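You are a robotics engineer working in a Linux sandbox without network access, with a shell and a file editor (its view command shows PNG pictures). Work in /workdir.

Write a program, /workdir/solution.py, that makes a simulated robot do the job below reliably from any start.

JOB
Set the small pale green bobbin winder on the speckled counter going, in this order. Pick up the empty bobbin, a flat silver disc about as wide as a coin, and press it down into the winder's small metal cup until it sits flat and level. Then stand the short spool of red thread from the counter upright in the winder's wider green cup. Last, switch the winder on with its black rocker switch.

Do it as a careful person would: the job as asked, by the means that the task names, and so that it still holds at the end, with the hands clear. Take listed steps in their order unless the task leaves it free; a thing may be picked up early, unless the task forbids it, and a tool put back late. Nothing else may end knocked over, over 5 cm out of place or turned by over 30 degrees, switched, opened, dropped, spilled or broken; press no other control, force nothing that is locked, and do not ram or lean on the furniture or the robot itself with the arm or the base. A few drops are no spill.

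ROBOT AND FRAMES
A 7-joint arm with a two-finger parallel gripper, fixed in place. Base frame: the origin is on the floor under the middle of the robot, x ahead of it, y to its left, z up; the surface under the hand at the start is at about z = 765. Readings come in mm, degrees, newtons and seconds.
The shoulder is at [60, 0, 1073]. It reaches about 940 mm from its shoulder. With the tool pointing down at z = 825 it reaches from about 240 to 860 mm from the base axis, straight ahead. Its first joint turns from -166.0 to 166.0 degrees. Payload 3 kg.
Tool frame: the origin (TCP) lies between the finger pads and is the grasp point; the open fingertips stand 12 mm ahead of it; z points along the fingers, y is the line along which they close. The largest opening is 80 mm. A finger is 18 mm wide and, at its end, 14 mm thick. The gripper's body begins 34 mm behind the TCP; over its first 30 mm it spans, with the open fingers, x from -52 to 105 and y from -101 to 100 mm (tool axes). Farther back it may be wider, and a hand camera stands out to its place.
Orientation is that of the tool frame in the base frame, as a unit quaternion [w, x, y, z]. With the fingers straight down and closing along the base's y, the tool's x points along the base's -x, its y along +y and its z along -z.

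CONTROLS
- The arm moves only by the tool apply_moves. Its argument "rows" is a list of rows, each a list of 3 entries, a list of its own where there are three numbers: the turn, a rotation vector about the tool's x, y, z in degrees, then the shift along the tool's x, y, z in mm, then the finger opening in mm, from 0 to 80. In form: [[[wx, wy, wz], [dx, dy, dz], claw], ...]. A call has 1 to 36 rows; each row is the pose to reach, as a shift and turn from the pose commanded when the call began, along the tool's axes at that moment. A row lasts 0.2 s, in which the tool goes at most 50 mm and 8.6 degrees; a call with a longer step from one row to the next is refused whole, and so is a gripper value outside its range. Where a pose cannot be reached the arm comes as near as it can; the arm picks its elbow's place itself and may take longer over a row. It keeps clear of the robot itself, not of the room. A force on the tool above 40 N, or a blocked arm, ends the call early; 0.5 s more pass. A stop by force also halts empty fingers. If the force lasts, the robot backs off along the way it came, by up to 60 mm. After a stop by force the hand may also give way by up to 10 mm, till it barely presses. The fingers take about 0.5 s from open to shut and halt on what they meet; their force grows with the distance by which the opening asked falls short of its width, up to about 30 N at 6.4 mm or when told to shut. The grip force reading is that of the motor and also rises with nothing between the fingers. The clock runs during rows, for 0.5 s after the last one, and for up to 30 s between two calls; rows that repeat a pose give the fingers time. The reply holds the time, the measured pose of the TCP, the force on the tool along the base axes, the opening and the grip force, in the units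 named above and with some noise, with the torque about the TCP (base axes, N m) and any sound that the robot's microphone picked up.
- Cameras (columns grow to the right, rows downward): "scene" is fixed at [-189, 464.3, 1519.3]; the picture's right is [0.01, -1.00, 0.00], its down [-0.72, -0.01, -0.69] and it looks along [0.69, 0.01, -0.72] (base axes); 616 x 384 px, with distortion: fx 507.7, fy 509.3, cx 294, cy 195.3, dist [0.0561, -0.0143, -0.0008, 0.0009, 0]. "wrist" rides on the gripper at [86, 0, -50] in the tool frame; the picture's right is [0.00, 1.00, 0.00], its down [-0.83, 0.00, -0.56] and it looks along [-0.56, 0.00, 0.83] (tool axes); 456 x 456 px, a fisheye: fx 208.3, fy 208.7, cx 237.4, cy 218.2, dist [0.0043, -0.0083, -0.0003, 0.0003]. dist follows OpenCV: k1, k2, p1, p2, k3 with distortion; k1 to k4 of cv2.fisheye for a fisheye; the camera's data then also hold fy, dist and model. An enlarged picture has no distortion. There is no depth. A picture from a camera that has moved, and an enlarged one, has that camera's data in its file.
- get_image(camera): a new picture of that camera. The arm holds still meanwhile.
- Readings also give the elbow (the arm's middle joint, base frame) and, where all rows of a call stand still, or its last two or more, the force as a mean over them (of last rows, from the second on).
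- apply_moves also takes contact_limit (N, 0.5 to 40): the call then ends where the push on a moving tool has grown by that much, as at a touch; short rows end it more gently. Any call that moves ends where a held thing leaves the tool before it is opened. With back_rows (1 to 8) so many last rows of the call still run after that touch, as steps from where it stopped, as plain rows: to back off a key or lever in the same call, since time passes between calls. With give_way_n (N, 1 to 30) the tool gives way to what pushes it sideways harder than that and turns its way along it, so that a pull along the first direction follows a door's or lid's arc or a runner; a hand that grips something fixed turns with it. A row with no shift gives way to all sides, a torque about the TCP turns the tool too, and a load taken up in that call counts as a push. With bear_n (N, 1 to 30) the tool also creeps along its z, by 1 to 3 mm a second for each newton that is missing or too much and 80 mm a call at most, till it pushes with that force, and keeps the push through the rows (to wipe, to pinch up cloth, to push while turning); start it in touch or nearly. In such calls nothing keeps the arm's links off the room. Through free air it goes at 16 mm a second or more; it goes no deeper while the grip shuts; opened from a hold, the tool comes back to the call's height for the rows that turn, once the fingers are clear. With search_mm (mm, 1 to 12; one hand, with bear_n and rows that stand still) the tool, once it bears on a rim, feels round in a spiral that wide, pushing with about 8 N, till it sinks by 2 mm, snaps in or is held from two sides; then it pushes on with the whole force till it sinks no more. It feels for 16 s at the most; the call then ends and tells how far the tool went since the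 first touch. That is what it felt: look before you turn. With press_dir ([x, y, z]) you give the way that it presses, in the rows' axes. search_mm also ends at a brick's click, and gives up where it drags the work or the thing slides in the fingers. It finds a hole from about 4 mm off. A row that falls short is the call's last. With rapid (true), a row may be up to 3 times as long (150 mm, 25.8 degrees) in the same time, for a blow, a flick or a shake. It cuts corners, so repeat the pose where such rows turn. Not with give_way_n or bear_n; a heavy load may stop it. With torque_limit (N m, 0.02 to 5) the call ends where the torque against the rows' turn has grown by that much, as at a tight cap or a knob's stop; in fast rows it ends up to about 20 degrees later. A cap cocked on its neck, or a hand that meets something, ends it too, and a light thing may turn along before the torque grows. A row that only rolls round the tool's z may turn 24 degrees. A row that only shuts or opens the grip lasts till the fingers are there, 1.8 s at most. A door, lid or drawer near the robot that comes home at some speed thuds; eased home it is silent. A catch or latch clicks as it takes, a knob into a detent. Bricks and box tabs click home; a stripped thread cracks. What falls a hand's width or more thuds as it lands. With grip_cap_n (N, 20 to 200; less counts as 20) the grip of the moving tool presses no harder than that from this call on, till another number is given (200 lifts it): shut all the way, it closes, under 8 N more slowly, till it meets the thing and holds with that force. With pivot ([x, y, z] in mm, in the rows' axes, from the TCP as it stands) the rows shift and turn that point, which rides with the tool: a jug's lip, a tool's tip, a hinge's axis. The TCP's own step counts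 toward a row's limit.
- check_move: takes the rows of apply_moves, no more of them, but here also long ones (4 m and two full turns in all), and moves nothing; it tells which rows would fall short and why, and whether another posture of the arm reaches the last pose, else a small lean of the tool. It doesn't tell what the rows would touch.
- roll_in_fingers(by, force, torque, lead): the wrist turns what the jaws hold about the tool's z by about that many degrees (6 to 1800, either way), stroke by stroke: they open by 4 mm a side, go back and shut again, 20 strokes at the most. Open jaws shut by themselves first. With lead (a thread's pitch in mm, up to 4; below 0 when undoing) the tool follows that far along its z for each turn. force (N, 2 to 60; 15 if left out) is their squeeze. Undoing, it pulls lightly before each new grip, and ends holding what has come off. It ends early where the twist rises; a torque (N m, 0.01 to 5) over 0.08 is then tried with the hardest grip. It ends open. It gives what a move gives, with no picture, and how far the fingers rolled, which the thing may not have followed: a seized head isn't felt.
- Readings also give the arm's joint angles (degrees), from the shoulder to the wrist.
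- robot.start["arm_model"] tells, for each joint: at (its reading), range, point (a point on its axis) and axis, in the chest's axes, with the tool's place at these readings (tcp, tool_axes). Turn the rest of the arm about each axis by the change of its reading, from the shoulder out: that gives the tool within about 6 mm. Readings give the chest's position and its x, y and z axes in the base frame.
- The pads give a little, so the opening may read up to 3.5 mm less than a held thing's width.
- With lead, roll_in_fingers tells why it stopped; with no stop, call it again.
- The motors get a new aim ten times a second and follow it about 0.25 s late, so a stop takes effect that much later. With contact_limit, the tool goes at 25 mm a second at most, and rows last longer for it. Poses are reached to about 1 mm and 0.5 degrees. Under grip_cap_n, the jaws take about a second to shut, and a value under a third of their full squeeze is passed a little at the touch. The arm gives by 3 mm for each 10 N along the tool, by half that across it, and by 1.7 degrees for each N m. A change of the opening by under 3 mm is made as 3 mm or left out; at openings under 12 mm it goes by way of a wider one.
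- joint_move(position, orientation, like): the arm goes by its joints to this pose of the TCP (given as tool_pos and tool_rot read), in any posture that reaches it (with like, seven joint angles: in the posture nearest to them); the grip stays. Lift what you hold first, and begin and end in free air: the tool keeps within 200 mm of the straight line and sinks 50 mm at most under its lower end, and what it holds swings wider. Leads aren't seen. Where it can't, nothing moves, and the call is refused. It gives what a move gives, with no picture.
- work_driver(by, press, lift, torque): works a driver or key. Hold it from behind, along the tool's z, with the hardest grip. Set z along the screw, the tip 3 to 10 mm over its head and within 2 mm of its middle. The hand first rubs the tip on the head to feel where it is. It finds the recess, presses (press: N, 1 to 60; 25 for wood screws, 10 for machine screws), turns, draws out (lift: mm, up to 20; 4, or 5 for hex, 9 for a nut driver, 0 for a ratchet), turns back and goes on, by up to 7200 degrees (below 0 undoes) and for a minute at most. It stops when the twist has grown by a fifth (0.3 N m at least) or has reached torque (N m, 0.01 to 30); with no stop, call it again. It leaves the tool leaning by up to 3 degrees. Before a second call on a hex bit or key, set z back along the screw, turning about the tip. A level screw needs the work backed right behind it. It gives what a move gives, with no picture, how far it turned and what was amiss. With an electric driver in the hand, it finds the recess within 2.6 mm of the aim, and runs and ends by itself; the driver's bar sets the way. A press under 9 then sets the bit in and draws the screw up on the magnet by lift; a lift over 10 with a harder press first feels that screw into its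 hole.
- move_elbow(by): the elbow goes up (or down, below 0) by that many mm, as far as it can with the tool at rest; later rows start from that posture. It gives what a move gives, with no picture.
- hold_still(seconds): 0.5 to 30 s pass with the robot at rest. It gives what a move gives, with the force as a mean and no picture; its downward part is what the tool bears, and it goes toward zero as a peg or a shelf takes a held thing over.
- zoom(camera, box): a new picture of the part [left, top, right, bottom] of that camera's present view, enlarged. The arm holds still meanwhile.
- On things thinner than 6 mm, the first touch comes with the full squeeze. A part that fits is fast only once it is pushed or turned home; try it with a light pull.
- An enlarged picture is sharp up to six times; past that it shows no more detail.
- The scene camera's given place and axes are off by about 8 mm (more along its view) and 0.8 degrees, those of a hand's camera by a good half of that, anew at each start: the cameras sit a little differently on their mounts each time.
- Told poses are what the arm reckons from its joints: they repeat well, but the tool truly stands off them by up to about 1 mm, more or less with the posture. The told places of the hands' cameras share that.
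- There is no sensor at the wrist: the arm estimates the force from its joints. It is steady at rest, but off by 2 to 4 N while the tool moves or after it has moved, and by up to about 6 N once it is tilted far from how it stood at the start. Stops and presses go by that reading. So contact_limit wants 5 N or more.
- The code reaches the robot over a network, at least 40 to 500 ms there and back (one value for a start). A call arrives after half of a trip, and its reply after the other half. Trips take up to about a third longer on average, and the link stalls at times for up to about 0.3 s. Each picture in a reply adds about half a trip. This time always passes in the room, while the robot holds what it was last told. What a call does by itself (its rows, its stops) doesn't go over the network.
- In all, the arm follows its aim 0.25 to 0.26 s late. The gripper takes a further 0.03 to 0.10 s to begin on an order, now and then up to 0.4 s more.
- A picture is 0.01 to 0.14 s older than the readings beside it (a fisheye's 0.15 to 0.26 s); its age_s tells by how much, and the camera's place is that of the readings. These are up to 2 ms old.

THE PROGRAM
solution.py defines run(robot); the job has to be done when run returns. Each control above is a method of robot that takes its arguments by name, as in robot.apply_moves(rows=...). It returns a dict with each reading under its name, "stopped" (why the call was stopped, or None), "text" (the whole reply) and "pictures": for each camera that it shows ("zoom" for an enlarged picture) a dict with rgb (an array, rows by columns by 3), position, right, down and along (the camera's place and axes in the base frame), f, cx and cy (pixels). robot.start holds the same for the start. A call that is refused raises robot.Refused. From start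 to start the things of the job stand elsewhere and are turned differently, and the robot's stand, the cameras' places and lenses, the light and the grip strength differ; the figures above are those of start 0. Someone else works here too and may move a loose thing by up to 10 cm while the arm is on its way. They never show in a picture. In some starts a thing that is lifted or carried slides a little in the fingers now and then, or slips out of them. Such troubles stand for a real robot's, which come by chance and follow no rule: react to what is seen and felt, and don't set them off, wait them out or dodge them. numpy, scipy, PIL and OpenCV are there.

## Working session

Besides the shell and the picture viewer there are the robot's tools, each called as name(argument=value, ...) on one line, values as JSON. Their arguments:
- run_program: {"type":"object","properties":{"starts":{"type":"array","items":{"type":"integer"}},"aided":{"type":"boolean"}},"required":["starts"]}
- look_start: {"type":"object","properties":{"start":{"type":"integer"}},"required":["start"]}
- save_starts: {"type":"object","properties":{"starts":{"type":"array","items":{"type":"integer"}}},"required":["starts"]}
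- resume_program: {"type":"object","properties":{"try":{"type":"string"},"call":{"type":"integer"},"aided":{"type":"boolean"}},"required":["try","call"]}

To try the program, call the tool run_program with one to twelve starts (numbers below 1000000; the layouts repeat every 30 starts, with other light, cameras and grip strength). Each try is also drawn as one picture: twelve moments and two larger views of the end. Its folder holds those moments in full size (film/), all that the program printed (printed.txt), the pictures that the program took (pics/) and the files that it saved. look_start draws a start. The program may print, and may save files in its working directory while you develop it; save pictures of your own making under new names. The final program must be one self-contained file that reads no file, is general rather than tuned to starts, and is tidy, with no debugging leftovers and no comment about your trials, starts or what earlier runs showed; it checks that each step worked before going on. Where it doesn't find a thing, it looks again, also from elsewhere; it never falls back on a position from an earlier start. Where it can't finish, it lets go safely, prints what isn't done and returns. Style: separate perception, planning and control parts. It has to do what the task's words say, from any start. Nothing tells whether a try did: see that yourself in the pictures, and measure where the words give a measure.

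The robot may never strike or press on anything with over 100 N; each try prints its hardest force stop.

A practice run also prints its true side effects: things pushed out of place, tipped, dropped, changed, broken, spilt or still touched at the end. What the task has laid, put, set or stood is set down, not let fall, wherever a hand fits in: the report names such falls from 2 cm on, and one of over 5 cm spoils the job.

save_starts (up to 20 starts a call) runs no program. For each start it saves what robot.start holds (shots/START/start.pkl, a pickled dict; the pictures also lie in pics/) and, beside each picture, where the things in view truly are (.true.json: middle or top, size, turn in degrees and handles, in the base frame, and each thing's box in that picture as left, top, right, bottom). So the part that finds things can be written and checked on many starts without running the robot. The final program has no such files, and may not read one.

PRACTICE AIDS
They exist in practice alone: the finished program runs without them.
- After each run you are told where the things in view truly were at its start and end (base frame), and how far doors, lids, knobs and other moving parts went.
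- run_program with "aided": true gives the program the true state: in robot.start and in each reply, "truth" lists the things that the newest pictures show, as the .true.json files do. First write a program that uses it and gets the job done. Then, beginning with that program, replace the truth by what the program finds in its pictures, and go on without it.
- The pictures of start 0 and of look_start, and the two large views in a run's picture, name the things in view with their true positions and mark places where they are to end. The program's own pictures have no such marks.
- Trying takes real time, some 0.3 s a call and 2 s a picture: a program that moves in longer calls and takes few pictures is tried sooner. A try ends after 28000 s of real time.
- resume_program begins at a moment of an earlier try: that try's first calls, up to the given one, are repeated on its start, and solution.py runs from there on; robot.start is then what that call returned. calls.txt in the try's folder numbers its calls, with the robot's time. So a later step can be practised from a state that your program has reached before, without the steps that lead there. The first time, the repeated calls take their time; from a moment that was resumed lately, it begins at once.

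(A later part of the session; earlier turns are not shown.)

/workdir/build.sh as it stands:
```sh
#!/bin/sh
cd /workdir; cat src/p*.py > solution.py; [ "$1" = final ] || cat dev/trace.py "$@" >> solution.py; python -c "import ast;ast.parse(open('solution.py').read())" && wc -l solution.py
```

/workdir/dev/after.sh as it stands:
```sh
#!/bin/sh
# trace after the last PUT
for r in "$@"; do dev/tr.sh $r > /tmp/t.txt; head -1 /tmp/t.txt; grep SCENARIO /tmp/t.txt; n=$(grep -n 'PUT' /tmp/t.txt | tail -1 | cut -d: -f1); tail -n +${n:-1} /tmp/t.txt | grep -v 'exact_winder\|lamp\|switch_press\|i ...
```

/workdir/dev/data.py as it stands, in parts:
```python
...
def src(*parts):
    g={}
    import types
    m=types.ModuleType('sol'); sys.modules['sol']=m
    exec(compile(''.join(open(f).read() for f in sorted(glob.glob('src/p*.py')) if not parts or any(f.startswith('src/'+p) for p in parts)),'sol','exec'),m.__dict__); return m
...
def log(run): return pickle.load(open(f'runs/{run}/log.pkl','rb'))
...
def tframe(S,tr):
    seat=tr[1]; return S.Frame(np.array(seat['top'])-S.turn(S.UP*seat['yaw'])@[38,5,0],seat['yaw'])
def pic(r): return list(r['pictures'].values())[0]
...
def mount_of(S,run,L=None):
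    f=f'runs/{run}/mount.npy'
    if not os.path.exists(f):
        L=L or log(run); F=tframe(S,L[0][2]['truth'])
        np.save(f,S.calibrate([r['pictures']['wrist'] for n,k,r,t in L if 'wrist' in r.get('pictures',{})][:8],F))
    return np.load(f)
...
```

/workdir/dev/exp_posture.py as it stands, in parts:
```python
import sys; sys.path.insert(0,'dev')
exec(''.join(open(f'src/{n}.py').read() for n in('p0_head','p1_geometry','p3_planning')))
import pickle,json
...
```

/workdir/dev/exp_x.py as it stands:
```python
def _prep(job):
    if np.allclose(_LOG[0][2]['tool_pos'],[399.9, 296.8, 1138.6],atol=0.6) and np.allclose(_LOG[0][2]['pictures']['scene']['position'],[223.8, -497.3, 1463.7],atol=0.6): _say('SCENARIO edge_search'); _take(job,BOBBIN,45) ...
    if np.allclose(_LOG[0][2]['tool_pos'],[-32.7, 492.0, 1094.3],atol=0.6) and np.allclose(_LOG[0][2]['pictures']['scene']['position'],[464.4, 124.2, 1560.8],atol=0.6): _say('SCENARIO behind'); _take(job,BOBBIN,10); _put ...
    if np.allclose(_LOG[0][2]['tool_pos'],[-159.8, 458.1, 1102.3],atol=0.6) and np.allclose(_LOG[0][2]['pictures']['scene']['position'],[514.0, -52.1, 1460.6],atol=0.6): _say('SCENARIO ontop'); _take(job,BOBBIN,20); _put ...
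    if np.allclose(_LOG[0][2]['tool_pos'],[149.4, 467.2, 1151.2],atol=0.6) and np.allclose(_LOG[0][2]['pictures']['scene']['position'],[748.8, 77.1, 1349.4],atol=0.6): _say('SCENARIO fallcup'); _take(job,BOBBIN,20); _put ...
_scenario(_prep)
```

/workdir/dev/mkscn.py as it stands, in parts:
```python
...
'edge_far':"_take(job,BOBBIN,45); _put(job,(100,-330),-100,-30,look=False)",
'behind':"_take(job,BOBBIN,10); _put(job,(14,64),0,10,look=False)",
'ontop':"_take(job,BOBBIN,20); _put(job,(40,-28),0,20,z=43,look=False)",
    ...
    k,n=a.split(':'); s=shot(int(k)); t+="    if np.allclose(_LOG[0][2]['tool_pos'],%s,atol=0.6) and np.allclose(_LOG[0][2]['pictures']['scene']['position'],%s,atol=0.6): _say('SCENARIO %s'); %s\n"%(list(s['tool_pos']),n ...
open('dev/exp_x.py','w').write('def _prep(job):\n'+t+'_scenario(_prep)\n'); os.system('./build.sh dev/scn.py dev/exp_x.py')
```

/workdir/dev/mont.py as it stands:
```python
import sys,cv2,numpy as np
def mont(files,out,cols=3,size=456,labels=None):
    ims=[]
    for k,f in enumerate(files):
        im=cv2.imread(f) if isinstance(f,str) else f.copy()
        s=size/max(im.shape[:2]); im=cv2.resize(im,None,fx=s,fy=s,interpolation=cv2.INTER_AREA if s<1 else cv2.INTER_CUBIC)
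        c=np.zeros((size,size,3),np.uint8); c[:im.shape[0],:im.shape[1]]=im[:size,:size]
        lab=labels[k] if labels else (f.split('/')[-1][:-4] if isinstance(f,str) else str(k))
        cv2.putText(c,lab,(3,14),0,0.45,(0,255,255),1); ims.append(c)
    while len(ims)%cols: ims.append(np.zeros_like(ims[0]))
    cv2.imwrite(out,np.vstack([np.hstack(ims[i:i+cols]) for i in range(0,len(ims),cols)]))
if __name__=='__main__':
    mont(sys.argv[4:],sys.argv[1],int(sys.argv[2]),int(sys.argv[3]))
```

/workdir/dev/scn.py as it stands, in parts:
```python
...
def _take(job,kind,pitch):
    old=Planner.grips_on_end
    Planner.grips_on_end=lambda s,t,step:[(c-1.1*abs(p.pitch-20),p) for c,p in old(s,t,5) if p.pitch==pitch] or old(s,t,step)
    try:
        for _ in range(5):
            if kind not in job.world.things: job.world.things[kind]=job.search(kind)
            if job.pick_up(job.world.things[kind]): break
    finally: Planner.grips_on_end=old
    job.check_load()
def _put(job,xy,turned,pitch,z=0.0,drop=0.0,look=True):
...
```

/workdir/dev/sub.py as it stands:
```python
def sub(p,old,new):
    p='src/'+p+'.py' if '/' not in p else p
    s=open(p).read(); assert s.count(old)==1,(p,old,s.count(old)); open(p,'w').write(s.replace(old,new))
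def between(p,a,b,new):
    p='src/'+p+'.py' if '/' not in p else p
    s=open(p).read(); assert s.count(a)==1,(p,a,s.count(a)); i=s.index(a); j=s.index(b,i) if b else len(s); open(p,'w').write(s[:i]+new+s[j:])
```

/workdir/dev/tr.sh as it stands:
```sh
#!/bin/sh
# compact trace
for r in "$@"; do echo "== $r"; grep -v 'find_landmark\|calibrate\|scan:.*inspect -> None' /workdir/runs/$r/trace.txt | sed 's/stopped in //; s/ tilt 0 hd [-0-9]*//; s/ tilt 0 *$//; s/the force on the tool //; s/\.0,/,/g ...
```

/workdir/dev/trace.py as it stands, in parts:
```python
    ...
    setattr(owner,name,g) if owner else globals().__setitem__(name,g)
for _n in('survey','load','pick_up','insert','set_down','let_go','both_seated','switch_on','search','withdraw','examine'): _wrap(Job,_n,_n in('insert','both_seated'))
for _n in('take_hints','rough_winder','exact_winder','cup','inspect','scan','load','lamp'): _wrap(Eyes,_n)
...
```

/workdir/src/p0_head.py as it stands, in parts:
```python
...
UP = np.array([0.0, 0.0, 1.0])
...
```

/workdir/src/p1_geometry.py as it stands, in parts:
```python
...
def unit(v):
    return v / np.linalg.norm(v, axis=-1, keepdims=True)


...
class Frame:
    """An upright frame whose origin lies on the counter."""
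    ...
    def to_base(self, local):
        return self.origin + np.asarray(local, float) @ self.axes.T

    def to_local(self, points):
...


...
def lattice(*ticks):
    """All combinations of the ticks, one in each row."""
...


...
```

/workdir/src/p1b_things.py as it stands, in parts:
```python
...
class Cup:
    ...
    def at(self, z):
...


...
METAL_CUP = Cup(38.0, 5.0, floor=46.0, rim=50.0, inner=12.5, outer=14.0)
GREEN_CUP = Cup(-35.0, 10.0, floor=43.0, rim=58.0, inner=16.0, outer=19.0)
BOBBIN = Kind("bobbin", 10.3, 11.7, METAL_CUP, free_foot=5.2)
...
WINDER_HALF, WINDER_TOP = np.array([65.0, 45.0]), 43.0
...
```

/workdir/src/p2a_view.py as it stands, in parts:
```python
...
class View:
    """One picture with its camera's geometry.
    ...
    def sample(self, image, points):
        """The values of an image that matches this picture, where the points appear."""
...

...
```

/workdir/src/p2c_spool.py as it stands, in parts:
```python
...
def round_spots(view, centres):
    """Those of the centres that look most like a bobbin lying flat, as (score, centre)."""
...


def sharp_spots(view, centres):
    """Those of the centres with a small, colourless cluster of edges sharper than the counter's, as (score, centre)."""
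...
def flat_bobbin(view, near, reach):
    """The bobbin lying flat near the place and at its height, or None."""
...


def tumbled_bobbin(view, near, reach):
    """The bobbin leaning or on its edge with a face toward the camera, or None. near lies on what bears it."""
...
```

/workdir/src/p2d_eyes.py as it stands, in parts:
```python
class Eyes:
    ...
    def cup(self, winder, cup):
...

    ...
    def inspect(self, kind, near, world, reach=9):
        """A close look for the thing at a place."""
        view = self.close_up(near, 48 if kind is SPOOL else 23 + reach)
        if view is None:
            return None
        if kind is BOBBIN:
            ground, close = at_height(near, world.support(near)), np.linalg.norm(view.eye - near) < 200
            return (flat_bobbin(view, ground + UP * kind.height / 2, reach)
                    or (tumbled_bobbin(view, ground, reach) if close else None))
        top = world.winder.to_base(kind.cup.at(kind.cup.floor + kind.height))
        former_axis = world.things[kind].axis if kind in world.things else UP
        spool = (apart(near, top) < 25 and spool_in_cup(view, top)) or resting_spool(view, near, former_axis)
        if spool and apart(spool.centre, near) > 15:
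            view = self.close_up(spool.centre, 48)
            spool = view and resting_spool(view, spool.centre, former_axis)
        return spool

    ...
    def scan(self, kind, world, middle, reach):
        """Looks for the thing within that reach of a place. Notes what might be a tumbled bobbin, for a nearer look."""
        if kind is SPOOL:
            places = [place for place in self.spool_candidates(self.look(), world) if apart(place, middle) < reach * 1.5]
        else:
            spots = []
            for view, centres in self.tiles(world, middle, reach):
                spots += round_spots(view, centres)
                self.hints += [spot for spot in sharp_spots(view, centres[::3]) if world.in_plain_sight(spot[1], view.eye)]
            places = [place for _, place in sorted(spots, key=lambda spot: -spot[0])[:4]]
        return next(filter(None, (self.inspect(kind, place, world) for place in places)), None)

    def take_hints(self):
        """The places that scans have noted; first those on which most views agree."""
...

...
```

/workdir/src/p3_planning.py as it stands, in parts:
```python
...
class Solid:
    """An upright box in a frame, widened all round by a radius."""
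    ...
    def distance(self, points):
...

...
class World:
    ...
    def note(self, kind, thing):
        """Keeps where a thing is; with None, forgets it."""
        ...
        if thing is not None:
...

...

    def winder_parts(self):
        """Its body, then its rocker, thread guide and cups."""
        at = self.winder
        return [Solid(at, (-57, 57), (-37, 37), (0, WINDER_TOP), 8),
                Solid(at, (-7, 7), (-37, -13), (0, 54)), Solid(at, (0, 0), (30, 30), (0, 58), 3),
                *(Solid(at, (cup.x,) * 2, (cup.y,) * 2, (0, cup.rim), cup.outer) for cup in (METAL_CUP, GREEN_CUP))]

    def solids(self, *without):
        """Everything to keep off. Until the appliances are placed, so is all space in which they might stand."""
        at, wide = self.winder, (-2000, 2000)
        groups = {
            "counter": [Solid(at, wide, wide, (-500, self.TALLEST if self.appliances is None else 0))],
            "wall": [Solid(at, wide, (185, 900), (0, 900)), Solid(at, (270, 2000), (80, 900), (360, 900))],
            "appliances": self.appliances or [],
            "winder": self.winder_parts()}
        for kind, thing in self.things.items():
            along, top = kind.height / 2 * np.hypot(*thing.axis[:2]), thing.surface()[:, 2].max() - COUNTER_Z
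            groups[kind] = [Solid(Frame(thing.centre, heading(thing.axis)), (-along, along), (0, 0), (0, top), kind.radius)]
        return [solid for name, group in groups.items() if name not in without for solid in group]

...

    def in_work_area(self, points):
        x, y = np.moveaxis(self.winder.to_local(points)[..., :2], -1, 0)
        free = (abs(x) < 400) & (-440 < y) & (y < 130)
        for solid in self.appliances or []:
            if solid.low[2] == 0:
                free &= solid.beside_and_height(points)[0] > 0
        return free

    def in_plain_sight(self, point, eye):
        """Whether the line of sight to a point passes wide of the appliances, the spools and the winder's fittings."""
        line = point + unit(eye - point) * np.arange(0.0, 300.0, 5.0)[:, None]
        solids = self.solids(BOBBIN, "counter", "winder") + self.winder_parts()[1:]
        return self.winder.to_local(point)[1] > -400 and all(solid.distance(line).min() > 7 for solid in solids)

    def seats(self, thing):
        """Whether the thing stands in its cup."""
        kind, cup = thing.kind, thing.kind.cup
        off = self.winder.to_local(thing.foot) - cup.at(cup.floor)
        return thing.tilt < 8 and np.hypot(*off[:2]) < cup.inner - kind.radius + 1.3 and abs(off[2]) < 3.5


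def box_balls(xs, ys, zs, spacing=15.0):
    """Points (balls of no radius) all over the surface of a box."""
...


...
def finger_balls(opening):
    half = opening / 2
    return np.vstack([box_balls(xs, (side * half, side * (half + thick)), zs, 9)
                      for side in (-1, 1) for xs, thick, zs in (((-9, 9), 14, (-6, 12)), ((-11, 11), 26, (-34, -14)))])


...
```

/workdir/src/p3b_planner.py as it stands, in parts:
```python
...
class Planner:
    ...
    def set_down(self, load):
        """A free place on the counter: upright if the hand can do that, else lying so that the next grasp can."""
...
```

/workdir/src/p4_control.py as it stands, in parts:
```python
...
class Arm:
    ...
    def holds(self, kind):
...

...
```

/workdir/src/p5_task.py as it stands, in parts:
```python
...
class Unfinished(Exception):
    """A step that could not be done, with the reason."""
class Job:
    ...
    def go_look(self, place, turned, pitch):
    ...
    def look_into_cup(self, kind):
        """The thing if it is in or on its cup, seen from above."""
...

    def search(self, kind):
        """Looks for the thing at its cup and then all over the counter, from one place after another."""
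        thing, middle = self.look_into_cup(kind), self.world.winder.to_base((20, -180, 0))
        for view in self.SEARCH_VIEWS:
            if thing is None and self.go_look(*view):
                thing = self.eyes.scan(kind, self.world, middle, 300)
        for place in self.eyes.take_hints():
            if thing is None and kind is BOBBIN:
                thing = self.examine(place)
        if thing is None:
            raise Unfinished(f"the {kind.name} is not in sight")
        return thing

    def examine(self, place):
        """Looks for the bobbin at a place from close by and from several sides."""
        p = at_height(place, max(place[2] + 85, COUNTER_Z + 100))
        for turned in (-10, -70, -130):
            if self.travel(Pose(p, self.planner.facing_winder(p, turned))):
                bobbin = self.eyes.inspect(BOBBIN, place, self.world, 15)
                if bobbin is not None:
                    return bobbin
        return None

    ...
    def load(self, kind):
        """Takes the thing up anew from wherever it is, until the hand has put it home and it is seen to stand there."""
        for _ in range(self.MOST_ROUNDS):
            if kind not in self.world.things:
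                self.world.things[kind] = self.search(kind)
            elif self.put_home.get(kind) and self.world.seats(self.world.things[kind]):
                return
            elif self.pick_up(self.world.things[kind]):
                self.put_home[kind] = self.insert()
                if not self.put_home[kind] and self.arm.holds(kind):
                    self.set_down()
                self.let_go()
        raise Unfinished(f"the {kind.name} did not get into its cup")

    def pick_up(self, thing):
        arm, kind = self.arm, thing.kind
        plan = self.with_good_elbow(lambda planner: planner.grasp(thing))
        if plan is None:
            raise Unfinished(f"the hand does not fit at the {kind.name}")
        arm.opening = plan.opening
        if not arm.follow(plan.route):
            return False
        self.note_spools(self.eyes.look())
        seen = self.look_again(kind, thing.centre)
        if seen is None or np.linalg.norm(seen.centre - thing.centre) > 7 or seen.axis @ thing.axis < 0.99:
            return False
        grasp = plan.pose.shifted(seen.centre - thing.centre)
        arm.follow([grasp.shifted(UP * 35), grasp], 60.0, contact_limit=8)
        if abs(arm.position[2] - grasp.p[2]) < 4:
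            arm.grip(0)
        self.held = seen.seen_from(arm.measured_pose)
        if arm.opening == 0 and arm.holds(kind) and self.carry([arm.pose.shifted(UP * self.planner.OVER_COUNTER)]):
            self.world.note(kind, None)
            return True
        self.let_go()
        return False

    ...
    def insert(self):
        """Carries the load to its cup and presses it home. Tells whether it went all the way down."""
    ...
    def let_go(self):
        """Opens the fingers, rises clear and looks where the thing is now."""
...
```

View /workdir/m0.png

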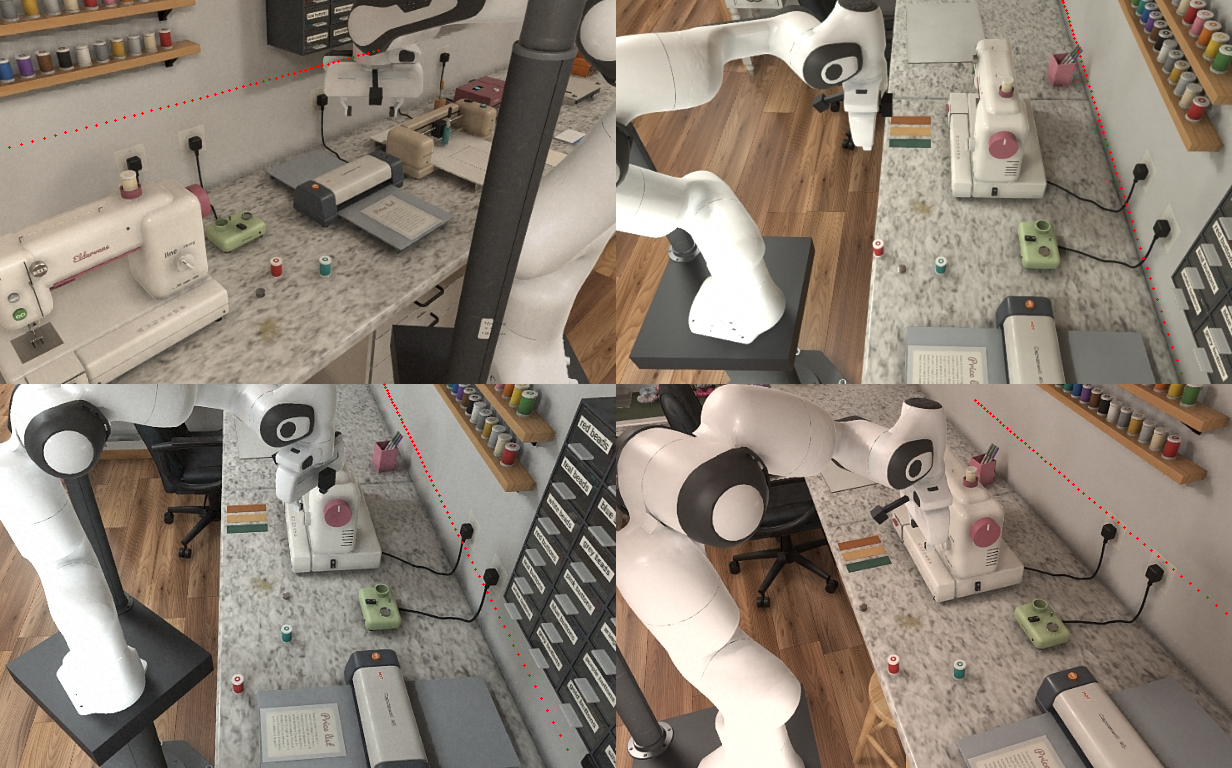

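```bash
cd /workdir && cat > dev/calls.py <<'EOF'
import sys; sys.path.insert(0,'dev')
from data import *
S=src('p0','p1'); L=log(sys.argv[1]); F=tframe(S,L[0][2]['truth']); idx=[]
for i in range(int(sys.argv[2]),int(sys.argv[3])):
    n,k,r,t=L[i]; tr=r.get('truth')
    if 'tool_pos' in r: print(i,n,F.to_local(np.array(r['tool_pos'])).round(),r['gripper_width'],r['force'],tr and (F.to_local(np.array(tr[0]['centre'])).round(),F.to_local(np.array(tr[1]['top'])).round()))
    if r.get('pictures'): idx.append(i)
idx=idx[:8]; mont([pic(L[i][2])['rgb'][...,::-1].copy() for i in idx],'m0.png',4,320,['%d %s'%(i,L[i][3].split('/')[-1]) for i in idx])
EOF
python dev/calls.py 021_start9 124 138
```

```text
125 apply_moves [14. 67. 71.] 42.3 [0.2, 0.4, 1.8] (array([13., 66.,  6.]), array([38.,  5., 46.]))
128 apply_moves [14. 68. 19.] 42.3 [0.0, 0.6, 2.9] (array([13., 66.,  6.]), array([38.,  5., 46.]))
129 apply_moves [13. 68. 19.] 18.4 [-0.7, 2.1, 3.1] (array([13., 62.,  6.]), array([42.,  2., 46.]))
130 apply_moves [13. 67. 38.] 18.4 [-1.2, 1.9, -1.5] (array([13., 61., 24.]), array([42., -4., 53.]))
132 apply_moves [ 39. -49.  87.] 18.5 [8.4, 13.5, 2.6] (array([ 39., -54.,  73.]), array([  60., -129.,   66.]))
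133 apply_moves [ 30. -62.  95.] 5.3 [1.4, 2.8, -0.1] (array([ 58., 244.,  41.]), array([  79., -111.,   66.]))
134 apply_moves [ 30. -62.  95.] 34.3 [-0.1, 1.4, 1.1] (array([ 72., 127.,   6.]), array([ 75., -73.,  46.]))
135 apply_moves [ 31. -62. 153.] 34.3 [-1.9, 2.0, 1.9] (array([ 72., 127.,   6.]), array([ 75., -73.,  46.]))
```

View /workdir/m0.png

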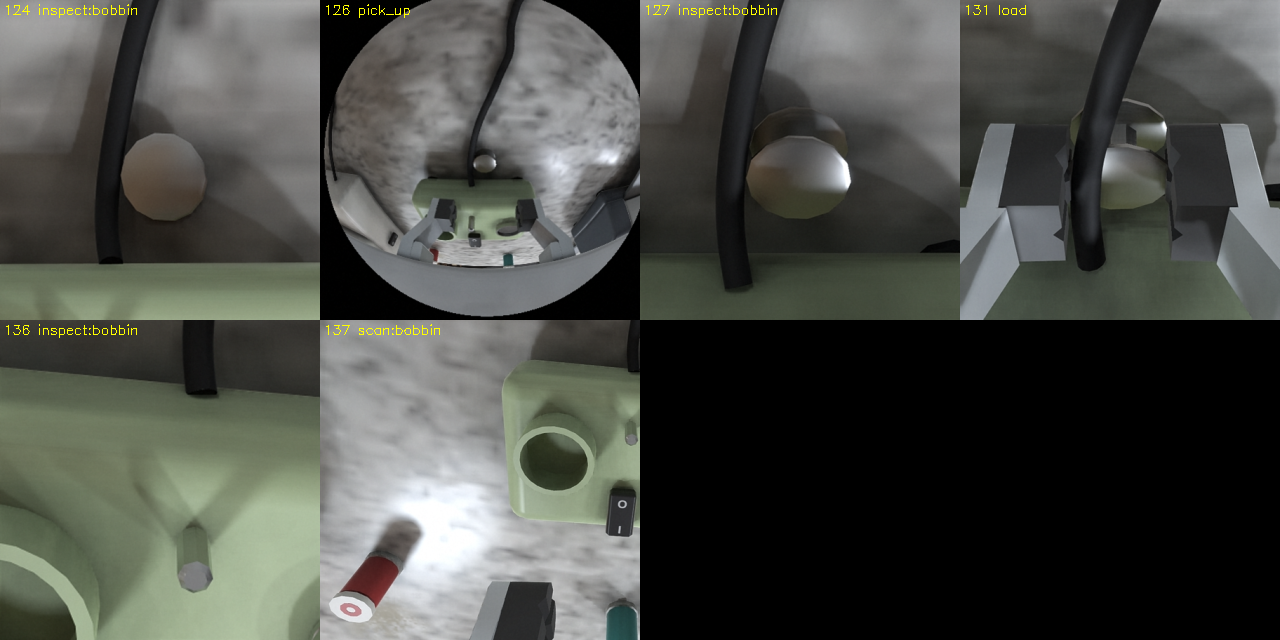

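```bash
cd /workdir && cat > dev/tmp.py <<'EOF'
import sys; sys.path.insert(0,'dev')
from data import *
S=src('p0','p1','p2a'); ims=[];names=[]
for run,idx in [('021_start9',[126]),('021_start9',None),('014_start102',None),('014_start106',None),('015_start108',None),('021_start13',None),('021_start17',None),('020_start93',None)]:
    L=log(run); F=tframe(S,L[0][2]['truth']); m=mount_of(S,run)
    k=idx[0] if idx else [i for i,(n,kk,r,t) in enumerate(L) if n=='get_image' and kk['camera']=='wrist'][4]
    v=S.View(pic(L[k][2]),m); g=F.to_base(S.lattice(np.arange(230,0,-.75),np.arange(-120,120,.75),(3,))[:,[1,0,2]]).reshape(-1,320,3)
    im=v.sample(v.rgb,g)[...,::-1].copy()
    for y in range(50,230,50): cv2.line(im,(0,int((230-y)/.75)),(319,int((230-y)/.75)),(0,255,255))
    for x in range(-100,120,50): cv2.line(im,(int((x+120)/.75),0),(int((x+120)/.75),319),(0,255,255))
    ims.append(im); names.append(run)
mont(ims,'m0.png',4,310,names)
EOF
python dev/tmp.py
```

```text
(no output)
```

View /workdir/m0.png

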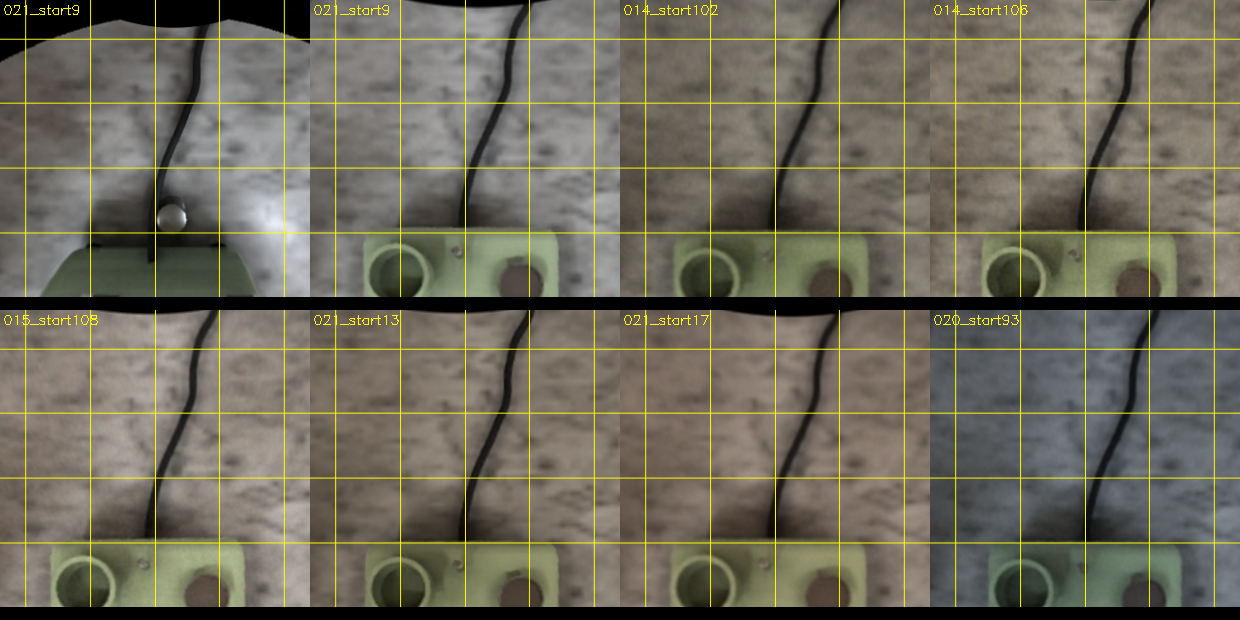

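```bash
cd /workdir && cat > /tmp/e1.py <<'EOF'
import sys; sys.path.insert(0,'dev')
from sub import *
between('p3_planning','    def winder_parts(self):','    def solids(self','')
sub('p3_planning','''            "winder": self.winder_parts()}
''','''            "winder": [Solid(at, (-57, 57), (-37, 37), (0, WINDER_TOP), 8), Solid(at, (-7, 7), (-37, -13), (0, 54)),
                       Solid(at, (0, 0), (30, 30), (0, 58), 3),
                       *(Solid(at, (cup.x,) * 2, (cup.y,) * 2, (0, cup.rim), cup.outer) for cup in (METAL_CUP, GREEN_CUP))],
            "cord": [Solid(at, (0, 0), (45, 90), (0, 24), 5),
                     Solid(Frame(at.to_base((2, 90, 0)), at.yaw + 68), (0, 110), (0, 0), (0, 18), 5)]}
''')
between('p3_planning','    def in_plain_sight(','    def seats(','''    def sight_gap(self, point, eye):
        """How wide the line of sight to a point passes of all that could hide a bobbin; below zero, it is blocked."""
        line = point + unit(eye - point) * np.arange(0.0, 300.0, 5.0)[:, None]
        return min(solid.distance(line).min() for solid in self.solids(BOBBIN, "counter", "cord"))

''')
sub('p3_planning','''    half = opening / 2
    return np.vstack([box_balls(xs, (side * half, side * (half + thick)), zs, 9)
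                      for side in (-1, 1) for xs, thick, zs in (((-9, 9), 14, (-6, 12)), ((-11, 11), 26, (-34, -14)))])
''','''    """The fingers, and the space between them through which they close."""
    half = opening / 2
    fingers = [box_balls(xs, (side * half, side * (half + thick)), zs, 9)
               for side in (-1, 1) for xs, thick, zs in (((-9, 9), 14, (-6, 12)), ((-11, 11), 26, (-34, -14)))]
    return np.vstack([*fingers, box_balls((-9, 9), (-half, half), (0, 0), 9)])
''')
sub('p2d_eyes','''            return (flat_bobbin(view, ground + UP * kind.height / 2, reach)
                    or (tumbled_bobbin(view, ground, reach) if close else None))
''','''            bobbin = (flat_bobbin(view, ground + UP * kind.height / 2, reach)
                      or (tumbled_bobbin(view, ground, reach) if close else None))
            return bobbin if bobbin and world.sight_gap(bobbin.centre, view.eye) > -4 else None
''')
sub('p2d_eyes','''                spots += round_spots(view, centres)
                self.hints += [spot for spot in sharp_spots(view, centres[::3]) if world.in_plain_sight(spot[1], view.eye)]
''','''                spots += [spot for spot in round_spots(view, centres) if world.sight_gap(spot[1], view.eye) > -4]
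                self.hints += [spot for spot in sharp_spots(view, centres[::3]) if world.sight_gap(spot[1], view.eye) > 5]
''')
between('p5_task','    def search(self, kind):','    def examine(','''    def looks_for(self, kind):
        """Yields what each look shows of the thing: at its cup, then all over the counter, then close by. Twice over."""
        middle = self.world.winder.to_base((20, -180, 0))
        for _ in range(2):
            yield self.look_into_cup(kind)
            for view in self.SEARCH_VIEWS:
                if self.go_look(*view):
                    yield self.eyes.scan(kind, self.world, middle, 300)
            if kind is BOBBIN:
                yield from map(self.examine, self.eyes.take_hints())

''')
between('p5_task','        """Takes the thing up anew','        raise Unfinished(f"the {kind.name} did not get','''        """Takes the thing up anew from wherever it is, until the hand has put it home and it is seen to stand there."""
        world, sightings = self.world, filter(None, self.looks_for(kind))
        for _ in range(self.MOST_ROUNDS):
            thing = world.things.get(kind) or next(sightings, None)
            if thing is None:
                raise Unfinished(f"the {kind.name} is nowhere in sight where the hand can take it")
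            world.note(kind, thing)
            if self.put_home.get(kind) and world.seats(thing):
                return
            if self.pick_up(thing):
                self.put_home[kind] = self.insert()
                if not self.put_home[kind] and self.arm.holds(kind):
                    self.set_down()
                self.let_go()
                sightings = filter(None, self.looks_for(kind))
''')
sub('p5_task','''            raise Unfinished(f"the hand does not fit at the {kind.name}")
''','''            self.world.note(kind, None)
            return False
''')
sub('dev/trace.py',"'switch_on','search','withdraw','examine')","'switch_on','look_into_cup','withdraw','examine')")
sub('dev/scn.py',"job.world.things[kind]=job.search(kind)","job.world.things[kind]=next(filter(None,job.looks_for(kind)))")
sub('dev/mkscn.py',"_put(job,(14,64),0,10,look=False)","_put(job,(36,64),0,10,look=False)")
EOF
python /tmp/e1.py; sed -n '/def sharp_spots/,/^def sharp_rim/p' src/p2c_spool.py >/dev/null; python dev/mkscn.py 7:edge_search 9:behind 19:edge_far 22:rimcup
```

```text
1704 solution.py
```

run_program(starts=[7,9,19,22], aided=true)

```text
start 7: the program ran to its end; ended at 202 s after 199 calls; force stops 0; side effects: none; picture: runs/022_start7/film.png
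truly, at the start (base frame, mm): empty bobbin middle [380.0, 325.0, 771.0], turned -4.0 degrees; bobbin winder bobbin seat top [765.0, 132.0, 811.0], turned -90.0 degrees; thread spool middle [381.0, -9.0, 786.0], turned -31.0 degrees; bobbin winder spool holder top [770.0, 205.0, 808.0], turned -90.0 degrees; bobbin winder power switch middle [735.0, 170.0, 813.0], turned to -7.0 degrees (shut -7.0, open 7.0); sewing machine handwheel middle [660.0, 326.0, 985.0], turned to 0.0 degrees (shut 0.0, open 360.0); sewing machine stitch dial middle [590.0, 405.0, 915.0], turned to 0.0 degrees (shut 0.0, open 70.0); thread spool middle [670.0, 450.0, 1071.0], turned 0.0 degrees; thread spool middle [510.0, 100.0, 786.0], turned 0.0 degrees; sewing machine power switch middle [660.0, 335.0, 805.0], turned to -7.0 degrees (shut -7.0, open 7.0); sewing machine middle [673.0, 540.0, 915.0], turned -90.0 degrees
truly, at the end (base frame, mm): empty bobbin middle [767.0, 132.0, 817.0], turned 15.0 degrees; bobbin winder bobbin seat top [765.0, 132.0, 811.0], turned -50.0 degrees; thread spool middle [770.0, 205.0, 829.0], turned 7.0 degrees; bobbin winder spool holder top [770.0, 205.0, 808.0], turned -90.0 degrees; bobbin winder power switch middle [735.0, 170.0, 813.0], turned to 7.0 degrees (shut -7.0, open 7.0); thread spool middle [510.0, 100.0, 786.0], turned 0.0 degrees; sewing machine handwheel middle [660.0, 326.0, 985.0], turned to 0.0 degrees (shut 0.0, open 360.0); sewing machine power switch middle [660.0, 335.0, 805.0], turned to -7.0 degrees (shut -7.0, open 7.0); bobbin winder spindle cup middle [765.0, 132.0, 811.0], turned to 3279.8 degrees (shut 0.0, open 360.0); bobbin winder middle [760.0, 170.0, 794.0], turned -90.0 degrees; laminator reverse button middle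 [700.0, -45.0, 858.0], slid to -0.0 (shut 0.0, open 3.0); thread spool middle [670.0, 450.0, 1071.0], turned 0.0 degrees; card in a laminating pouch middle [520.0, -180.0, 795.0], turned -90.0 degrees; sewing machine middle [673.0, 540.0, 915.0], turned -90.0 degrees; laminator middle [690.0, -180.0, 810.0], turned -90.0 degrees; bobbin winder cord middle [938.0, 138.0, 796.0]
truly, parts that move: bobbin winder power switch turns from -7 (shut) to 7 (open) degrees: -7 at the start, -7 to 7 on the way, 7 at the end; sewing machine handwheel turns from 0 (shut) to 360 (open) degrees: 0 at the start, 0 to 0 on the way, 0 at the end; sewing machine stitch dial turns from 0 (shut) to 70 (open) degrees: 0 at the start, 0 to 0 on the way, 0 at the end; sewing machine power switch turns from -7 (shut) to 7 (open) degrees: -7 at the start, -7 to -7 on the way, -7 at the end; laminator reverse button slides from 0 (shut) to 3 (open) mm: -0 at the start, -0 to -0 on the way, -0 at the end; bobbin winder spindle cup turns from 0 (shut) to 360 (open) degrees: 0 at the start, 0 to 3279.8 on the way, 3279.8 at the end; sewing machine bobbin door turns from 0 (shut) to 92 (open) degrees: 0 at the start, 0 to 0 on the way, 0 at the end
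Done: the bobbin and the spool are in their cups and the winder runs.

start 9: the program ran to its end; ended at 290 s after 249 calls; force stops 0; side effects: none; picture: runs/022_start9/film.png
truly, at the start (base frame, mm): empty bobbin middle [348.0, 523.0, 771.0], turned 2.0 degrees; bobbin winder bobbin seat top [412.0, 599.0, 811.0], turned -45.0 degrees; thread spool middle [132.0, 546.0, 786.0], turned 90.0 degrees; bobbin winder spool holder top [364.0, 654.0, 808.0], turned -45.0 degrees; bobbin winder power switch middle [364.0, 605.0, 813.0], turned to -7.0 degrees (shut -7.0, open 7.0); sewing machine stitch dial middle [96.0, 668.0, 915.0], turned to 0.0 degrees (shut 0.0, open 70.0); thread spool middle [120.0, 757.0, 1071.0], turned 45.0 degrees; sewing machine handwheel middle [200.0, 662.0, 985.0], turned to 0.0 degrees (shut 0.0, open 360.0); sewing machine middle [58.0, 822.0, 915.0], turned -45.0 degrees; leather bookmark middle [-141.0, 665.0, 766.0], turned -45.0 degrees; sewing machine foot lever middle [0.0, 862.0, 933.0], turned to 0.2 degrees (shut 0.0, open 40.0); sewing machine power switch middle [194.0, 668.0, 805.0], turned to -7.0 degrees (shut -7.0, open 7.0); leather bookmark middle [-180.0, 704.0, 766.0], turned -45.0 degrees; sewing machine start button middle [-94.0, 882.0, 950.0], slid to -0.0 (shut 0.0, open 3.0); thread spool middle [255.0, 396.0, 786.0], turned 45.0 degrees
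truly, at the end (base frame, mm): empty bobbin middle [453.0, 642.0, 771.0], turned 7.0 degrees; bobbin winder bobbin seat top [412.0, 599.0, 811.0], turned -45.0 degrees; thread spool middle [132.0, 546.0, 786.0], turned 90.0 degrees; bobbin winder spool holder top [364.0, 654.0, 808.0], turned -45.0 degrees; bobbin winder power switch middle [364.0, 605.0, 813.0], turned to -7.0 degrees (shut -7.0, open 7.0); thread spool middle [255.0, 396.0, 786.0], turned 45.0 degrees; sewing machine handwheel middle [200.0, 662.0, 985.0], turned to 0.0 degrees (shut 0.0, open 360.0); sewing machine stitch dial middle [96.0, 668.0, 915.0], turned to 0.0 degrees (shut 0.0, open 70.0); laminator reverse button middle [491.0, 428.0, 858.0], slid to -0.0 (shut 0.0, open 3.0); sewing machine power switch middle [194.0, 668.0, 805.0], turned to -7.0 degrees (shut -7.0, open 7.0); thread spool middle [120.0, 757.0, 1071.0], turned 45.0 degrees; bobbin winder spindle cup middle [412.0, 599.0, 811.0], turned to 0.0 degrees (shut 0.0, open 360.0); bobbin winder middle [382.0, 622.0, 794.0], turned -45.0 degrees; card in a laminating pouch middle [460.0, 205.0, 795.0], turned -45.0 degrees; sewing machine middle [58.0, 822.0, 915.0], turned -45.0 degrees
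truly, parts that move: bobbin winder power switch turns from -7 (shut) to 7 (open) degrees: -7 at the start, -7 to -7 on the way, -7 at the end; sewing machine stitch dial turns from 0 (shut) to 70 (open) degrees: 0 at the start, 0 to 0 on the way, 0 at the end; sewing machine handwheel turns from 0 (shut) to 360 (open) degrees: 0 at the start, 0 to 0 on the way, 0 at the end; sewing machine foot lever turns from 0 (shut) to 40 (open) degrees: 0.2 at the start, 0.2 to 0.2 on the way, 0.2 at the end; sewing machine power switch turns from -7 (shut) to 7 (open) degrees: -7 at the start, -7 to -7 on the way, -7 at the end; sewing machine start button slides from 0 (shut) to 3 (open) mm: -0 at the start, -0 to -0 on the way, -0 at the end; laminator reverse button slides from 0 (shut) to 3 (open) mm: -0 at the start, -0 to -0 on the way, -0 at the end; bobbin winder spindle cup turns from 0 (shut) to 360 (open) degrees: 0 at the start, 0 to 0 on the way, 0 at the end
Stopped because the bobbin is nowhere in sight where the hand can take it. Not done: seat the bobbin in the metal cup; stand the red spool in the green cup; switch the winder on.

start 19: the program ran to its end; ended at 225 s after 188 calls; force stops 1, the hardest at 40 N; side effects: none; picture: runs/022_start19/film.png
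truly, at the start (base frame, mm): empty bobbin middle [279.0, 603.0, 771.0], turned -166.0 degrees; bobbin winder bobbin seat top [483.0, 670.0, 811.0], turned -45.0 degrees; thread spool middle [387.0, 479.0, 786.0], turned -11.0 degrees; bobbin winder spool holder top [435.0, 725.0, 808.0], turned -45.0 degrees; bobbin winder power switch middle [435.0, 675.0, 813.0], turned to -7.0 degrees (shut -7.0, open 7.0); sewing machine stitch dial middle [166.0, 739.0, 915.0], turned to 0.0 degrees (shut 0.0, open 70.0); sewing machine handwheel middle [271.0, 733.0, 985.0], turned to 0.0 degrees (shut 0.0, open 360.0); thread spool middle [191.0, 827.0, 1071.0], turned 45.0 degrees; leather bookmark middle [-71.0, 735.0, 766.0], turned -45.0 degrees
truly, at the end (base frame, mm): empty bobbin middle [483.0, 669.0, 817.0], turned 12.0 degrees; bobbin winder bobbin seat top [483.0, 670.0, 811.0], turned 171.0 degrees; thread spool middle [435.0, 725.0, 829.0], turned 76.0 degrees; bobbin winder spool holder top [435.0, 725.0, 808.0], turned -45.0 degrees; bobbin winder power switch middle [435.0, 675.0, 813.0], turned to 7.0 degrees (shut -7.0, open 7.0); thread spool middle [325.0, 467.0, 786.0], turned 45.0 degrees; sewing machine handwheel middle [271.0, 733.0, 985.0], turned to 0.0 degrees (shut 0.0, open 360.0); sewing machine power switch middle [265.0, 739.0, 805.0], turned to -7.0 degrees (shut -7.0, open 7.0); bobbin winder spindle cup middle [483.0, 670.0, 811.0], turned to 3456.4 degrees (shut 0.0, open 360.0); bobbin winder middle [453.0, 693.0, 794.0], turned -45.0 degrees; sewing machine stitch dial middle [166.0, 739.0, 915.0], turned to 0.0 degrees (shut 0.0, open 70.0); laminator reverse button middle [562.0, 499.0, 858.0], slid to -0.0 (shut 0.0, open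 3.0); thread spool middle [191.0, 827.0, 1071.0], turned 45.0 degrees; card in a laminating pouch middle [530.0, 276.0, 795.0], turned -45.0 degrees; sewing machine middle [129.0, 893.0, 915.0], turned -45.0 degrees; laminator middle [651.0, 396.0, 810.0], turned -45.0 degrees
truly, parts that move: bobbin winder power switch turns from -7 (shut) to 7 (open) degrees: -7 at the start, -7 to 7 on the way, 7 at the end; sewing machine stitch dial turns from 0 (shut) to 70 (open) degrees: 0 at the start, 0 to 0 on the way, 0 at the end; sewing machine handwheel turns from 0 (shut) to 360 (open) degrees: 0 at the start, 0 to 0 on the way, 0 at the end; laminator reverse button slides from 0 (shut) to 3 (open) mm: -0 at the start, -0 to -0 on the way, -0 at the end; bobbin winder spindle cup turns from 0 (shut) to 360 (open) degrees: 0 at the start, 0 to 3456.4 on the way, 3456.4 at the end; sewing machine power switch turns from -7 (shut) to 7 (open) degrees: -7 at the start, -7 to -7 on the way, -7 at the end
Done: the bobbin and the spool are in their cups and the winder runs.

start 22: the program ran to its end; ended at 106 s after 96 calls; force stops 0; side effects: none; picture: runs/022_start22/film.png
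truly, at the start (base frame, mm): empty bobbin middle [126.0, 477.0, 771.0], turned 112.0 degrees; bobbin winder bobbin seat top [448.0, 634.0, 811.0], turned -45.0 degrees; thread spool middle [229.0, 517.0, 786.0], turned -93.0 degrees; bobbin winder spool holder top [400.0, 689.0, 808.0], turned -45.0 degrees; bobbin winder power switch middle [400.0, 640.0, 813.0], turned to -7.0 degrees (shut -7.0, open 7.0); card in a laminating pouch middle [495.0, 240.0, 795.0], turned -45.0 degrees; laminator middle [615.0, 360.0, 810.0], turned -45.0 degrees; laminator reverse button middle [527.0, 463.0, 858.0], slid to -0.0 (shut 0.0, open 3.0); white buttons drawer middle [803.0, 514.0, 1162.0], slid to 0.0 (shut 0.0, open 101.0); thread spool middle [290.0, 431.0, 786.0], turned 45.0 degrees
truly, at the end (base frame, mm): empty bobbin middle [448.0, 636.0, 817.0], turned -132.0 degrees; bobbin winder bobbin seat top [448.0, 634.0, 811.0], turned 27.0 degrees; thread spool middle [399.0, 689.0, 829.0], turned -51.0 degrees; bobbin winder spool holder top [400.0, 689.0, 808.0], turned -45.0 degrees; bobbin winder power switch middle [399.0, 640.0, 813.0], turned to 7.0 degrees (shut -7.0, open 7.0); thread spool middle [290.0, 431.0, 786.0], turned 45.0 degrees; sewing machine handwheel middle [236.0, 698.0, 985.0], turned to 0.0 degrees (shut 0.0, open 360.0); sewing machine power switch middle [230.0, 704.0, 805.0], turned to -7.0 degrees (shut -7.0, open 7.0); bobbin winder spindle cup middle [448.0, 634.0, 811.0], turned to 2951.5 degrees (shut 0.0, open 360.0); bobbin winder middle [417.0, 658.0, 794.0], turned -45.0 degrees; laminator reverse button middle [527.0, 463.0, 858.0], slid to -0.0 (shut 0.0, open 3.0); card in a laminating pouch middle [495.0, 240.0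, 795.0], turned -45.0 degrees; sewing machine middle [94.0, 857.0, 915.0], turned -45.0 degrees; laminator middle [615.0, 360.0, 810.0], turned -45.0 degrees; bobbin winder cord middle [566.0, 761.0, 796.0]; sewing machine cord middle [426.0, 896.0, 796.0]
truly, parts that move: bobbin winder power switch turns from -7 (shut) to 7 (open) degrees: -7 at the start, -7 to 7 on the way, 7 at the end; laminator reverse button slides from 0 (shut) to 3 (open) mm: -0 at the start, -0 to -0 on the way, -0 at the end; white buttons drawer slides from 0 (shut) to 101 (open) mm: 0 at the start, 0 to 0 on the way, 0 at the end; sewing machine handwheel turns from 0 (shut) to 360 (open) degrees: 0 at the start, 0 to 0 on the way, 0 at the end; bobbin winder spindle cup turns from 0 (shut) to 360 (open) degrees: 0 at the start, 0 to 2951.5 on the way, 2951.5 at the end; sewing machine stitch dial turns from 0 (shut) to 70 (open) degrees: 0 at the start, 0 to 0 on the way, 0 at the end; sewing machine power switch turns from -7 (shut) to 7 (open) degrees: -7 at the start, -7 to -7 on the way, -7 at the end
Done: the bobbin and the spool are in their cups and the winder runs.
```

```bash
cd /workdir && N=30 dev/after.sh 022_start9;  N=14 dev/after.sh 022_start7 022_start19 | cut -c1-150; N=8 dev/after.sh 022_start22
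```

```text
== 022_start9
 23.2 SCENARIO behind
 56.2 PUT
 61.2 #43 look_into_cup:bobbin.inspect -> None 
 64.9 #55 load:bobbin.scan -> None (4s)
 79.6 #76 load:bobbin.scan -> None (4s)
 95.5 #93 load:bobbin.scan -> None (4s)
109.2 #112 scan:bobbin.inspect -> bobbin [38, 64.5, 5.9] TRUE [36.6, 64.4, 6]
109.2 #112 load:bobbin.scan -> bobbin [38, 64.5, 5.9] TRUE [36.6, 64.4, 6] tilt 0 (4s)
109.2 grasp -> plan [38.1, 65.2, 18.6] cost 52 yaw 445 pitch 10 top 170
109.2 #112 pick_up.elbow_swing -> None (11s)
136.1 #115 pick_up.inspect -> None 
136.1 #120 pick_up.scan -> None 
144.4 #141 load:bobbin.scan -> None (4s)
144.4 #141 load:bobbin.take_hints -> ([122.8, -419, 5.9], [12.9, 113.9, 5.9], [273, -416.6, 5.9], [-87.1, -415.6, 5.9], [98.6, -415.7, 5.9]) 
166.1 #143 examine.inspect -> None 
169.7 #145 examine.inspect -> None 
173.2 #147 examine.inspect -> None 
180.8 #149 look_into_cup:bobbin.inspect -> None 
184.5 #161 load:bobbin.scan -> None (3s)
200.3 #182 load:bobbin.scan -> None (4s)
215.5 #201 load:bobbin.scan -> None (4s)
230.1 #220 scan:bobbin.inspect -> bobbin [37.6, 65, 5.9] TRUE [36.6, 64.4, 6]
230.1 #220 load:bobbin.scan -> bobbin [37.6, 65, 5.9] TRUE [36.6, 64.4, 6] tilt 0 (4s)
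230.1 grasp -> plan [37.6, 65.8, 18.6] cost 53 yaw 450 pitch 10 top 170
230.1 #220 pick_up.elbow_swing -> None (11s)
256.6 #223 pick_up.inspect -> None 
256.6 #227 pick_up.scan -> None 
264.8 #248 load:bobbin.scan -> None (4s)
264.8 #248 load:bobbin.take_hints -> ([122.8, -419, 5.9], [274.4, -418, 5.9], [77.9, -416.5, 5.9], [11.8, 111.7, 5.9], [181.7, -413.2, 5.9]) 
== 022_start7
 20.6 SCENARIO edge_search
 47.3 PUT
 53.6 #43 look_into_cup:bobbin.inspect -> None 
 57.8 #55 load:bobbin.scan -> None (4s)
 71.7 #77 load:bobbin.scan -> None (4s)
 83.7 #96 load:bobbin.scan -> None (4s)
 96.0 #117 load:bobbin.scan -> None (4s)
108.7 #138 load:bobbin.scan -> None (4s)
108.7 #138 load:bobbin.take_hints -> ([-147.4, -341.3, 5.9], [-82.4, -419.3, 5.9], [21.8, -423.6, 5.9], [-135.2, -418.8, 5.9], [-57.3, -419.5, 5.9]) 
121.3 #140 examine.inspect -> bobbin [-141.7, -337.1, 10.3] tilt 90 hd 60 TRUE [-142, -336, 10] tilt 90 
121.3 grasp -> plan [-141.7, -337.1, 16.7] cost 18 yaw 420 pitch -10 top 100
123.8 #143 pick_up.inspect -> bobbin [-141.6, -336.9, 10.6] tilt 86 hd 61 TRUE [-142, -336, 10] tilt 90 
130.2 #147 insert.insertion -> None 
130.2 #147 load:bobbin.insert -> False 
130.2 #147 set_down.set_down -> plan [-82.7, -329.7, 15.6] cost 42 yaw 420 pitch 35 top 37 
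== 022_start19
 22.8 SCENARIO edge_far
 55.9 PUT
 63.6 #43 look_into_cup:bobbin.inspect -> None 
 67.7 #53 load:bobbin.scan -> None (3s)
 80.0 #64 load:bobbin.scan -> None (3s)
 90.1 #82 load:bobbin.scan -> None (4s)
103.3 #103 load:bobbin.scan -> None (4s)
118.3 #124 load:bobbin.scan -> None (4s)
118.3 #124 load:bobbin.take_hints -> ([110.2, -326.1, 5.9], [10.5, 110, 5.9], [-80.9, -418.8, 5.9], [107.2, -417.1, 5.9], [175.4, -420.3, 5.9]) 
133.4 #126 examine.inspect -> None 
137.4 #128 examine.inspect -> bobbin [106.1, -330.7, 10.3] tilt 90 hd -11 TRUE [106.6, -328, 10] tilt 90 
137.4 grasp -> plan [106.1, -330.7, 15.3] cost 32 yaw 349 pitch 0 top 100
137.4 #128 pick_up.elbow_swing -> None 
141.0 #131 pick_up.inspect -> bobbin [105.3, -329.2, 10.3] tilt 90 hd -11 TRUE [106.6, -328, 10] tilt 90 
148.0 #135 insert.insertion -> None 
== 022_start22
 20.9 SCENARIO rimcup
 50.3 PUT
 53.0 #50 let_go.inspect -> bobbin [38.2, 3.3, 57] tilt 20 hd 140 TRUE [38, 2.2, 54] tilt 13 
 54.8 #52 look_into_cup:bobbin.inspect -> bobbin [36.9, 1.6, 51.9] TRUE [38, 2.2, 54] tilt 13 
 54.8 grasp -> plan [37.7, 2.9, 65.6] cost 16 yaw 420 pitch 20 top 150
 57.2 #55 pick_up.inspect -> bobbin [36.1, 1.1, 51.9] TRUE [38, 2.2, 54] tilt 13 
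 62.9 #59 insert.insertion -> plan [36.4, 1.3, 69.5] cost 0 yaw 450 pitch 30 top 89 
 72.2 #67 touch dz -3.2 xy err [-0.4 0.1] joints [ 29. 51. 33. 94. -76. 25. -114.]
 72.2 #67 load:bobbin.insert -> True 
```

```bash
cd /workdir && cat > /tmp/e1.py <<'EOF'
import sys; sys.path.insert(0,'dev')
from sub import *
sub('p3_planning','''        line = point + unit(eye - point) * np.arange(0.0, 300.0, 5.0)[:, None]
        return min(solid.distance(line).min() for solid in self.solids(BOBBIN, "counter", "cord"))
''','''        line = np.linspace(point, eye, 80)
        return min(solid.distance(line).min() for solid in self.solids(BOBBIN, "counter", "wall", "cord"))
''')
sub('p2d_eyes','''                self.hints += [spot for spot in sharp_spots(view, centres[::3]) if world.sight_gap(spot[1], view.eye) > 5]
''','''                self.hints += [spot for spot in sharp_spots(view, centres[::3])
                               if world.sight_gap(spot[1], view.eye) > 5 and world.in_work_area(spot[1], 35)]
''')
sub('p3_planning','''    def in_work_area(self, points):
''','''    def in_work_area(self, points, from_front=0.0):
''')
sub('p3_planning',"(-440 < y)","(from_front - 440 < y)")
EOF
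python /tmp/e1.py; python dev/mkscn.py 9:behind 23:spool_fall 24:spool_rim 25:spool_rim2
```

```text
1705 solution.py
```

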